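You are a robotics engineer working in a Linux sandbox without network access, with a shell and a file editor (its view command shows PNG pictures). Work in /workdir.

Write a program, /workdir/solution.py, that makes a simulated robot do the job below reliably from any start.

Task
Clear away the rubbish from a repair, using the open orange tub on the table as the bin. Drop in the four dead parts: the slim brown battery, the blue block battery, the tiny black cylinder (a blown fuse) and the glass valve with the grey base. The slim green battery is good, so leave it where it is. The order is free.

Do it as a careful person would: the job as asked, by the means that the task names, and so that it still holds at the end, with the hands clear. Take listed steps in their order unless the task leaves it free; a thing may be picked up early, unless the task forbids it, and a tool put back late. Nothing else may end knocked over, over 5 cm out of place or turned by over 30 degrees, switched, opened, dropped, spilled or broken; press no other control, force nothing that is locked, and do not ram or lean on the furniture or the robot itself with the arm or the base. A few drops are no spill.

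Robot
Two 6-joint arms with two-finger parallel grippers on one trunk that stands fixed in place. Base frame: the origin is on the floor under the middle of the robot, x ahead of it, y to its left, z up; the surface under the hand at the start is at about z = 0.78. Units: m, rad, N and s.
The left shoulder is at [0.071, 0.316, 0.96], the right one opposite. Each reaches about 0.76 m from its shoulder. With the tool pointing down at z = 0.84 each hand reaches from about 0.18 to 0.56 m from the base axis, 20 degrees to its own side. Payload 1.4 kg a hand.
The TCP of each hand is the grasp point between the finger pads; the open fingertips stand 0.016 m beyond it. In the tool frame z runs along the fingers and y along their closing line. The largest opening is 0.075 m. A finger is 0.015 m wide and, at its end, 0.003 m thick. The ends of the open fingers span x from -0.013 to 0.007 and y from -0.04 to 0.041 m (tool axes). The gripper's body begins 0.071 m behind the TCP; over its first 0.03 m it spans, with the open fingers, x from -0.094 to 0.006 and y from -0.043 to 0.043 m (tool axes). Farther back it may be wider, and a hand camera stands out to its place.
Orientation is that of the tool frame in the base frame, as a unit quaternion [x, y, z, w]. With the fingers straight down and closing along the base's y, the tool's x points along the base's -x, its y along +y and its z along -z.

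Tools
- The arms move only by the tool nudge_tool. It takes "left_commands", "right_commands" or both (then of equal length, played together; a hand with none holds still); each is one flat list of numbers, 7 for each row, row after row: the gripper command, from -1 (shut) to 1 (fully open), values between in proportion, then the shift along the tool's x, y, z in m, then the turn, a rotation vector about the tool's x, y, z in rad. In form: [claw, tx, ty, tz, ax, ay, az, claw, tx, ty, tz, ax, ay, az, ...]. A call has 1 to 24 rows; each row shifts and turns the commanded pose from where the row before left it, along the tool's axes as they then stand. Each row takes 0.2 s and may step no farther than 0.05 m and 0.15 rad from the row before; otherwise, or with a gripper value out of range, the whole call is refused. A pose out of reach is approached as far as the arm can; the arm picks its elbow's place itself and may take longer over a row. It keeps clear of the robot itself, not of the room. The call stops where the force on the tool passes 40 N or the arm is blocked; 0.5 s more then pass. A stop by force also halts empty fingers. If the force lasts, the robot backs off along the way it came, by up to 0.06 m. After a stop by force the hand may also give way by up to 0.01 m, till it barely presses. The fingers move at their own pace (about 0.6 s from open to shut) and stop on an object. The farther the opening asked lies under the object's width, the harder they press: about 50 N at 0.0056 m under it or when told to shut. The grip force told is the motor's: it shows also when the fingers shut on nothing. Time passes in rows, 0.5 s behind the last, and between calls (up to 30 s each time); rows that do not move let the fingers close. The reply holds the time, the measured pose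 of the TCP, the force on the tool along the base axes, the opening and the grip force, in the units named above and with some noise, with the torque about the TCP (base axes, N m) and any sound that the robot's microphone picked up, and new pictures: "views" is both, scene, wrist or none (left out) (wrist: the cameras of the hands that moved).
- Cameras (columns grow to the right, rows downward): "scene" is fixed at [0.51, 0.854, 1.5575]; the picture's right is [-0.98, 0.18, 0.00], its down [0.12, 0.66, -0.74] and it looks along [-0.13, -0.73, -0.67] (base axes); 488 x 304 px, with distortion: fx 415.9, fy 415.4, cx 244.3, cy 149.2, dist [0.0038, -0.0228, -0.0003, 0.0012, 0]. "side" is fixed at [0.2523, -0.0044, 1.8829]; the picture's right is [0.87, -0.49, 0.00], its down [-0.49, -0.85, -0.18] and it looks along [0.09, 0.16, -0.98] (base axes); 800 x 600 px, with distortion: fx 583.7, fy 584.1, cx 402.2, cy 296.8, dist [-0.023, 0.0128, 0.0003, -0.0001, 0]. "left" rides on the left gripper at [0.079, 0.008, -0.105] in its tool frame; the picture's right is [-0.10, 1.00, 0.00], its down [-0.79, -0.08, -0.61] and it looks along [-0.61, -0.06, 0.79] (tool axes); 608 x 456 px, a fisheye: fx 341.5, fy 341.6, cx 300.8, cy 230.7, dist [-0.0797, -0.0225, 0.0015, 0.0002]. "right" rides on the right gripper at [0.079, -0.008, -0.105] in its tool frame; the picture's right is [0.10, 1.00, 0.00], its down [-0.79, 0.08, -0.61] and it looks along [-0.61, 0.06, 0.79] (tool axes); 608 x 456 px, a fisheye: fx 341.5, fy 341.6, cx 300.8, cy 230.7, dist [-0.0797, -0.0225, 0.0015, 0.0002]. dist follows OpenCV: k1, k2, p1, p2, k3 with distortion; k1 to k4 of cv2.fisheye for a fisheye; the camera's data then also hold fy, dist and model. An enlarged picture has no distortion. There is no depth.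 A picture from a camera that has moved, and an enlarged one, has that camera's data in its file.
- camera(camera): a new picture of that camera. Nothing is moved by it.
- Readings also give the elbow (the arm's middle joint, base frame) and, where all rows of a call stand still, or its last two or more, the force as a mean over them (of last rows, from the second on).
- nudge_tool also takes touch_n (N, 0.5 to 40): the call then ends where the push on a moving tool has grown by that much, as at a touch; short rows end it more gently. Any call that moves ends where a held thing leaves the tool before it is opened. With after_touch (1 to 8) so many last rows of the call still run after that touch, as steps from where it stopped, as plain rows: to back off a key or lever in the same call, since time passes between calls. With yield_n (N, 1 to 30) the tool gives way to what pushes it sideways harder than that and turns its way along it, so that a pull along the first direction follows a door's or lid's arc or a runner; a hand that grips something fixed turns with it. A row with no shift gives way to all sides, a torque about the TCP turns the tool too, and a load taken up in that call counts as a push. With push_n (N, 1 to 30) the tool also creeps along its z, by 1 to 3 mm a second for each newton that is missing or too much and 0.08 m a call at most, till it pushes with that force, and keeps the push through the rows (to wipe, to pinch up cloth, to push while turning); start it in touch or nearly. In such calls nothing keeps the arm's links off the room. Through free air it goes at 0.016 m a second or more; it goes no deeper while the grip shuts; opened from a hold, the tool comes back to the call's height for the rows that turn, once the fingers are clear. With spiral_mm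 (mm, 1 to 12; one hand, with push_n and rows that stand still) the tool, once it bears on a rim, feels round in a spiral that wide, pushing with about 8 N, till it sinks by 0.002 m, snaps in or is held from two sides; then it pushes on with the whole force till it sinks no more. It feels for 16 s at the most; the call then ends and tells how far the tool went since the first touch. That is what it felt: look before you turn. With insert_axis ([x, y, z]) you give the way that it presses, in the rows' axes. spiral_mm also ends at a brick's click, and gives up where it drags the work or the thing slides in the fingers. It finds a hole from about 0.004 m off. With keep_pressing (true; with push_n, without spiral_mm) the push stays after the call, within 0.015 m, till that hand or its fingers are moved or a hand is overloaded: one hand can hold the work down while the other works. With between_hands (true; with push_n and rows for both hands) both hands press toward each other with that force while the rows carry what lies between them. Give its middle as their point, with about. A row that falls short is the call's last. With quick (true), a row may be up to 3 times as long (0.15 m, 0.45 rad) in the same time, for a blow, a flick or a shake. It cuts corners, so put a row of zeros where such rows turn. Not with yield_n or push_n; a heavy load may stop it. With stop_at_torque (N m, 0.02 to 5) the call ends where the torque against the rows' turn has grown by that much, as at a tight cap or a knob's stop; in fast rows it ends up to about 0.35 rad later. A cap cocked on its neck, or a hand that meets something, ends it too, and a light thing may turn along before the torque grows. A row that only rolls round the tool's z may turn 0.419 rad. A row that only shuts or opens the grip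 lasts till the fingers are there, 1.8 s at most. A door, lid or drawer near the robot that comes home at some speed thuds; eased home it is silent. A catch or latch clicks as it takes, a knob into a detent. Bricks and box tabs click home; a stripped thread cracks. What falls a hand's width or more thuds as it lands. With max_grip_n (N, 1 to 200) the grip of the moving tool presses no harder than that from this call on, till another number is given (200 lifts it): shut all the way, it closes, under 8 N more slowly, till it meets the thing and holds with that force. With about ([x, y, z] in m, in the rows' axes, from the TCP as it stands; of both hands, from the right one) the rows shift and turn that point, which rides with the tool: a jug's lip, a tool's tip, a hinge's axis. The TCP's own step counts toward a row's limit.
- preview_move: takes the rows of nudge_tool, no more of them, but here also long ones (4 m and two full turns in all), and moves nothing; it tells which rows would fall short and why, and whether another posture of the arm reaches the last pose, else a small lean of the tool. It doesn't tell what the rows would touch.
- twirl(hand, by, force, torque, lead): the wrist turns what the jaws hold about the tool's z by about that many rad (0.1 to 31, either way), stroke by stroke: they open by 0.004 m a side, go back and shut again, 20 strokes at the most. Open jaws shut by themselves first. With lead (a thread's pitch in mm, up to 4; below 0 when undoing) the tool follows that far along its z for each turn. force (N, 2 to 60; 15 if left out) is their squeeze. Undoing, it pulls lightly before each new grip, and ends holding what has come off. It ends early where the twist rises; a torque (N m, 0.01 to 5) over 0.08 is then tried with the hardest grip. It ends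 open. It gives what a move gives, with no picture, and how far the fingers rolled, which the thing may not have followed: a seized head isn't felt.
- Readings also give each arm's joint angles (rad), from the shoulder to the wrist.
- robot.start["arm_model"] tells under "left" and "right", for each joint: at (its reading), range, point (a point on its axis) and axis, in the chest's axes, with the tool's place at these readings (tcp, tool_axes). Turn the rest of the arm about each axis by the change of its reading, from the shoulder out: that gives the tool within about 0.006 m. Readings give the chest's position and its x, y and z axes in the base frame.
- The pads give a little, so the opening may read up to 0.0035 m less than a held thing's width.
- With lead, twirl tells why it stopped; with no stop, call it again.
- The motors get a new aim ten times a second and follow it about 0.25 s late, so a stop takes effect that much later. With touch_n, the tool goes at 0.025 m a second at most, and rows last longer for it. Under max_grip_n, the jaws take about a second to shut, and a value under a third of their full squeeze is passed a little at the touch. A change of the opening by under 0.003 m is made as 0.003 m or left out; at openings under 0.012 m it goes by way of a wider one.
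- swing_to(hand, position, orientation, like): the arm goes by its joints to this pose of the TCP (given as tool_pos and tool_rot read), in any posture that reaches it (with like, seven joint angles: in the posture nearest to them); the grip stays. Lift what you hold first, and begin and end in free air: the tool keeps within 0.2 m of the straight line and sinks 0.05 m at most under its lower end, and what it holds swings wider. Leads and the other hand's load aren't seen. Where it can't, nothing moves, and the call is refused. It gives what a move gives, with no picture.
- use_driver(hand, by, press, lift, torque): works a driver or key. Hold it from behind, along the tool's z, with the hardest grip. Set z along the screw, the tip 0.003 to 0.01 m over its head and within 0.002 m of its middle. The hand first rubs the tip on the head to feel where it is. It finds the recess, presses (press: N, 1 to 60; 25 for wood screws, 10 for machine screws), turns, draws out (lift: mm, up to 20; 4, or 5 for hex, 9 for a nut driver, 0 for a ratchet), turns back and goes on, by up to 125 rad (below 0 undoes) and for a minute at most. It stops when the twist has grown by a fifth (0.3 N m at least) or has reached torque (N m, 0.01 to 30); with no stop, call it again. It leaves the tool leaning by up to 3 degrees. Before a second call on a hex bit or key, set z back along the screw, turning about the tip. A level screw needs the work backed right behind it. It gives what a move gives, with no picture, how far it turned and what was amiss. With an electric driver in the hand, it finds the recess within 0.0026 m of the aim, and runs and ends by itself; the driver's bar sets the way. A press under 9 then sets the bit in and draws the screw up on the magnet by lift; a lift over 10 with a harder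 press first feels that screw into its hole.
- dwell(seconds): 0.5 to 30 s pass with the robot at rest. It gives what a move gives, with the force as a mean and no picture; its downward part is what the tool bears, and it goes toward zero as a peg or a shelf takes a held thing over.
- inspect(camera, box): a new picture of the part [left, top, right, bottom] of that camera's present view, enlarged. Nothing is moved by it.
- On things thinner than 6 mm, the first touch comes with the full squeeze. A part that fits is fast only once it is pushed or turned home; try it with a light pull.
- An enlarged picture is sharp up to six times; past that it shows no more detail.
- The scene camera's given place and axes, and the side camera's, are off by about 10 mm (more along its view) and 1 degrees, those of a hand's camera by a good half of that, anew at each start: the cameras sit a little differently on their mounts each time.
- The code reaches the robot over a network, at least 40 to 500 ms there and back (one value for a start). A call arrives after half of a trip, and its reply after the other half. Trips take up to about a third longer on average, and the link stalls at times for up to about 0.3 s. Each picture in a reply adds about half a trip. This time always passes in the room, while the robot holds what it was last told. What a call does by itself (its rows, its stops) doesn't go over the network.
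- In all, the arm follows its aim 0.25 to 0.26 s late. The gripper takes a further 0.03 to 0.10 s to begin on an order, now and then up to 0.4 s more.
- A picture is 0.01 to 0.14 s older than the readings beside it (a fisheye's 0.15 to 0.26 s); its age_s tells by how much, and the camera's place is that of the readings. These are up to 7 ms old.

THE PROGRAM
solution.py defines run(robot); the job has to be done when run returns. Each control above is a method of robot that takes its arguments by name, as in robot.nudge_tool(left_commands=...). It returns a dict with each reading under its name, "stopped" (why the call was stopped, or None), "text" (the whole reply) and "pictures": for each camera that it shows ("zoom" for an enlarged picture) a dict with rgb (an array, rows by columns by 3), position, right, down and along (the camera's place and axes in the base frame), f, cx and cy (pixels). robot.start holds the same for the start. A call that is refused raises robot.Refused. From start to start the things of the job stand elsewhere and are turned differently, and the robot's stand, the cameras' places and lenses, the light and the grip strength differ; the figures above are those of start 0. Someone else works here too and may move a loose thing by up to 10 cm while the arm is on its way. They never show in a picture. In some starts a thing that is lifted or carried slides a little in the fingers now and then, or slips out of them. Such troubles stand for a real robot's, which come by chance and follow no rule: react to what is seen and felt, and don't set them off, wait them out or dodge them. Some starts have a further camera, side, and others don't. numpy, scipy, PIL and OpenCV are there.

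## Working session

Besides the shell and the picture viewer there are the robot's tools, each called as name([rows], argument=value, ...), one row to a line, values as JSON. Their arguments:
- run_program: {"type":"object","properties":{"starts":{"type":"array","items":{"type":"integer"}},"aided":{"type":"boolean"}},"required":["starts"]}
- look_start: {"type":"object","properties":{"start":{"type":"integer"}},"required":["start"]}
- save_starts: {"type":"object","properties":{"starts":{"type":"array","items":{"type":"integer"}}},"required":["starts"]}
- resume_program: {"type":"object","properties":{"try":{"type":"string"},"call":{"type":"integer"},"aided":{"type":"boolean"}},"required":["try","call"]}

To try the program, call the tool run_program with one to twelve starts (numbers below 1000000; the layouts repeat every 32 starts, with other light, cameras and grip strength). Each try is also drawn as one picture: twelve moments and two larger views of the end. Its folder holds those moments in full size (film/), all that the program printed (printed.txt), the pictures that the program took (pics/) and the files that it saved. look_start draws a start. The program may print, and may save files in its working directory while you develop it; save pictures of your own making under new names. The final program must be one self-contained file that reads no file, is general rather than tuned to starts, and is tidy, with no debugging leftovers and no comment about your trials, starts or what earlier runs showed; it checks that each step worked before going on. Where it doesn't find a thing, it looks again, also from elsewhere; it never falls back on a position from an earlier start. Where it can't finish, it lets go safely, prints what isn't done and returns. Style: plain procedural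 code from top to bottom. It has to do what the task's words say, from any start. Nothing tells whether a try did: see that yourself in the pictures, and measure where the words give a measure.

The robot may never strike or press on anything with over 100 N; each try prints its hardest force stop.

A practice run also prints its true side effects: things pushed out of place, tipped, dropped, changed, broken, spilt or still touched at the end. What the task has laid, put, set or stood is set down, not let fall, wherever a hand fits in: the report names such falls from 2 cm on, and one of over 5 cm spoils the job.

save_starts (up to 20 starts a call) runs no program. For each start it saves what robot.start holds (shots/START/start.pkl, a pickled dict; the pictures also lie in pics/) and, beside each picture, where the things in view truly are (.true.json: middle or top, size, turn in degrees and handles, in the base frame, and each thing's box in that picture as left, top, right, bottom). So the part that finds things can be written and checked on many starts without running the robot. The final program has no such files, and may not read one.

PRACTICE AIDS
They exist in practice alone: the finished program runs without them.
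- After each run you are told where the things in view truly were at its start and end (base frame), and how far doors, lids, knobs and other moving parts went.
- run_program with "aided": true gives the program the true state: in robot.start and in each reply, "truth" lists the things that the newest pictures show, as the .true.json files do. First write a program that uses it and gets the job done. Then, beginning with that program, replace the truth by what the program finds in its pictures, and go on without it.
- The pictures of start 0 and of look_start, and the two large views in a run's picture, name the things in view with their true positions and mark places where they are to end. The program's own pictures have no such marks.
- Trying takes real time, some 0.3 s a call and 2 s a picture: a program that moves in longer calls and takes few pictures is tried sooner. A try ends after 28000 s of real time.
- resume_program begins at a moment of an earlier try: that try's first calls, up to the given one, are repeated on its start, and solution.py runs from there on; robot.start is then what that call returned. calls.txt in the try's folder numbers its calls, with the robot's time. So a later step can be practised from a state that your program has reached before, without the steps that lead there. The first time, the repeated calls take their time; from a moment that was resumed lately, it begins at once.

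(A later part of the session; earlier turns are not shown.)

View /workdir/runs/022_start340/film.png

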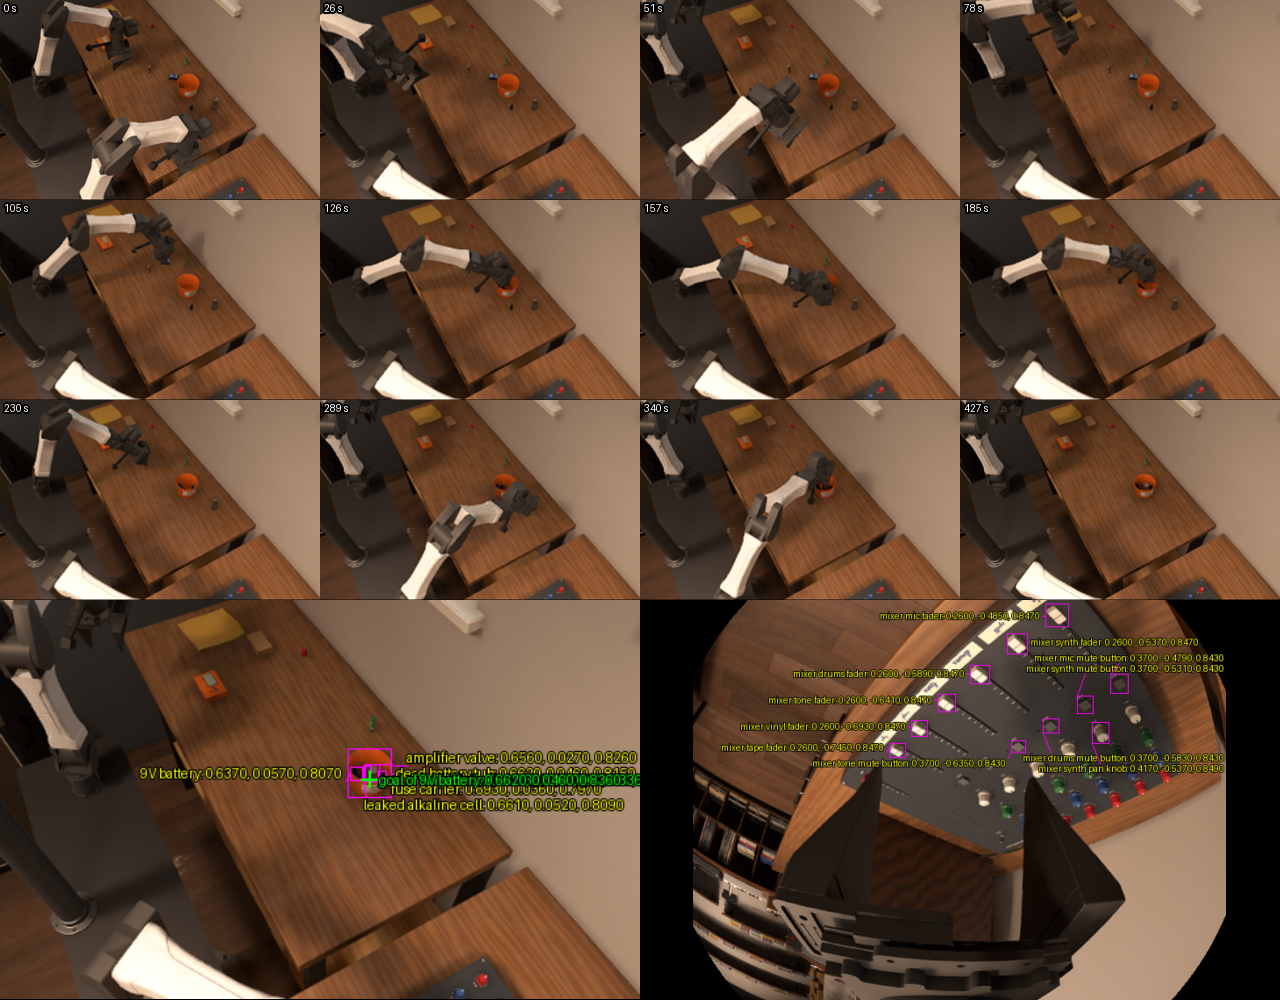

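View /workdir/runs/022_start328/film.png

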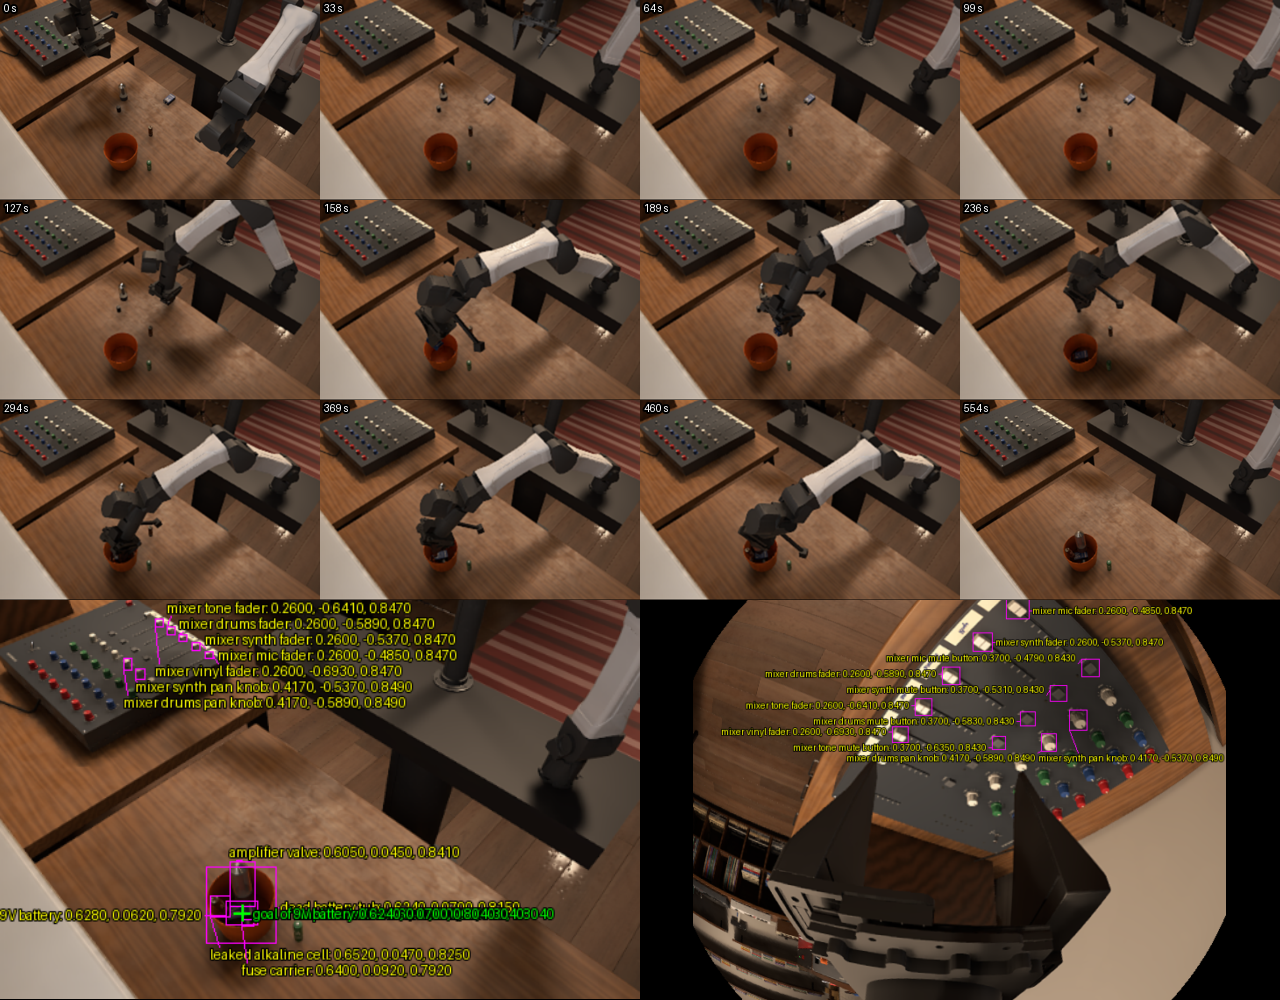

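```bash
cd /workdir && for d in runs/022_start*; do echo "== $d  $(md5sum < $d/solution.py | cut -c1-8)  in tub: $(grep -c 'is in the tub' $d/printed.txt)"; grep -v -E ': held\.$|: delivered\.$|is in the tub\.$' $d/printed.txt; done; echo; grep -n -E 'open\(|pickle|np\.load|imwrite|imread|truth|TODO|debug' solution.py; python3 -m py_compile solution.py && echo compiles
```

```text
== runs/022_start324  e0264557  in tub: 4
== runs/022_start327  e0264557  in tub: 4
Taking the fuse with the right hand: moved.
Bringing the brown battery to the tub: stopped.
== runs/022_start328  e0264557  in tub: 4
Bringing the blue block battery to the tub: stopped.
== runs/022_start329  e0264557  in tub: 4
Taking the fuse with the right hand: moved.
Bringing the valve to the tub: stopped.
Bringing the valve to the tub: stopped.
== runs/022_start332  e0264557  in tub: 4
== runs/022_start334  e0264557  in tub: 4
== runs/022_start335  e0264557  in tub: 4
Taking the fuse with the right hand: unseen.
== runs/022_start340  e0264557  in tub: 4
Bringing the valve to the tub: moved.
== runs/022_start341  e0264557  in tub: 4
== runs/022_start343  e0264557  in tub: 4
== runs/022_start347  e0264557  in tub: 4
== runs/022_start349  e0264557  in tub: 4

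compiles
```

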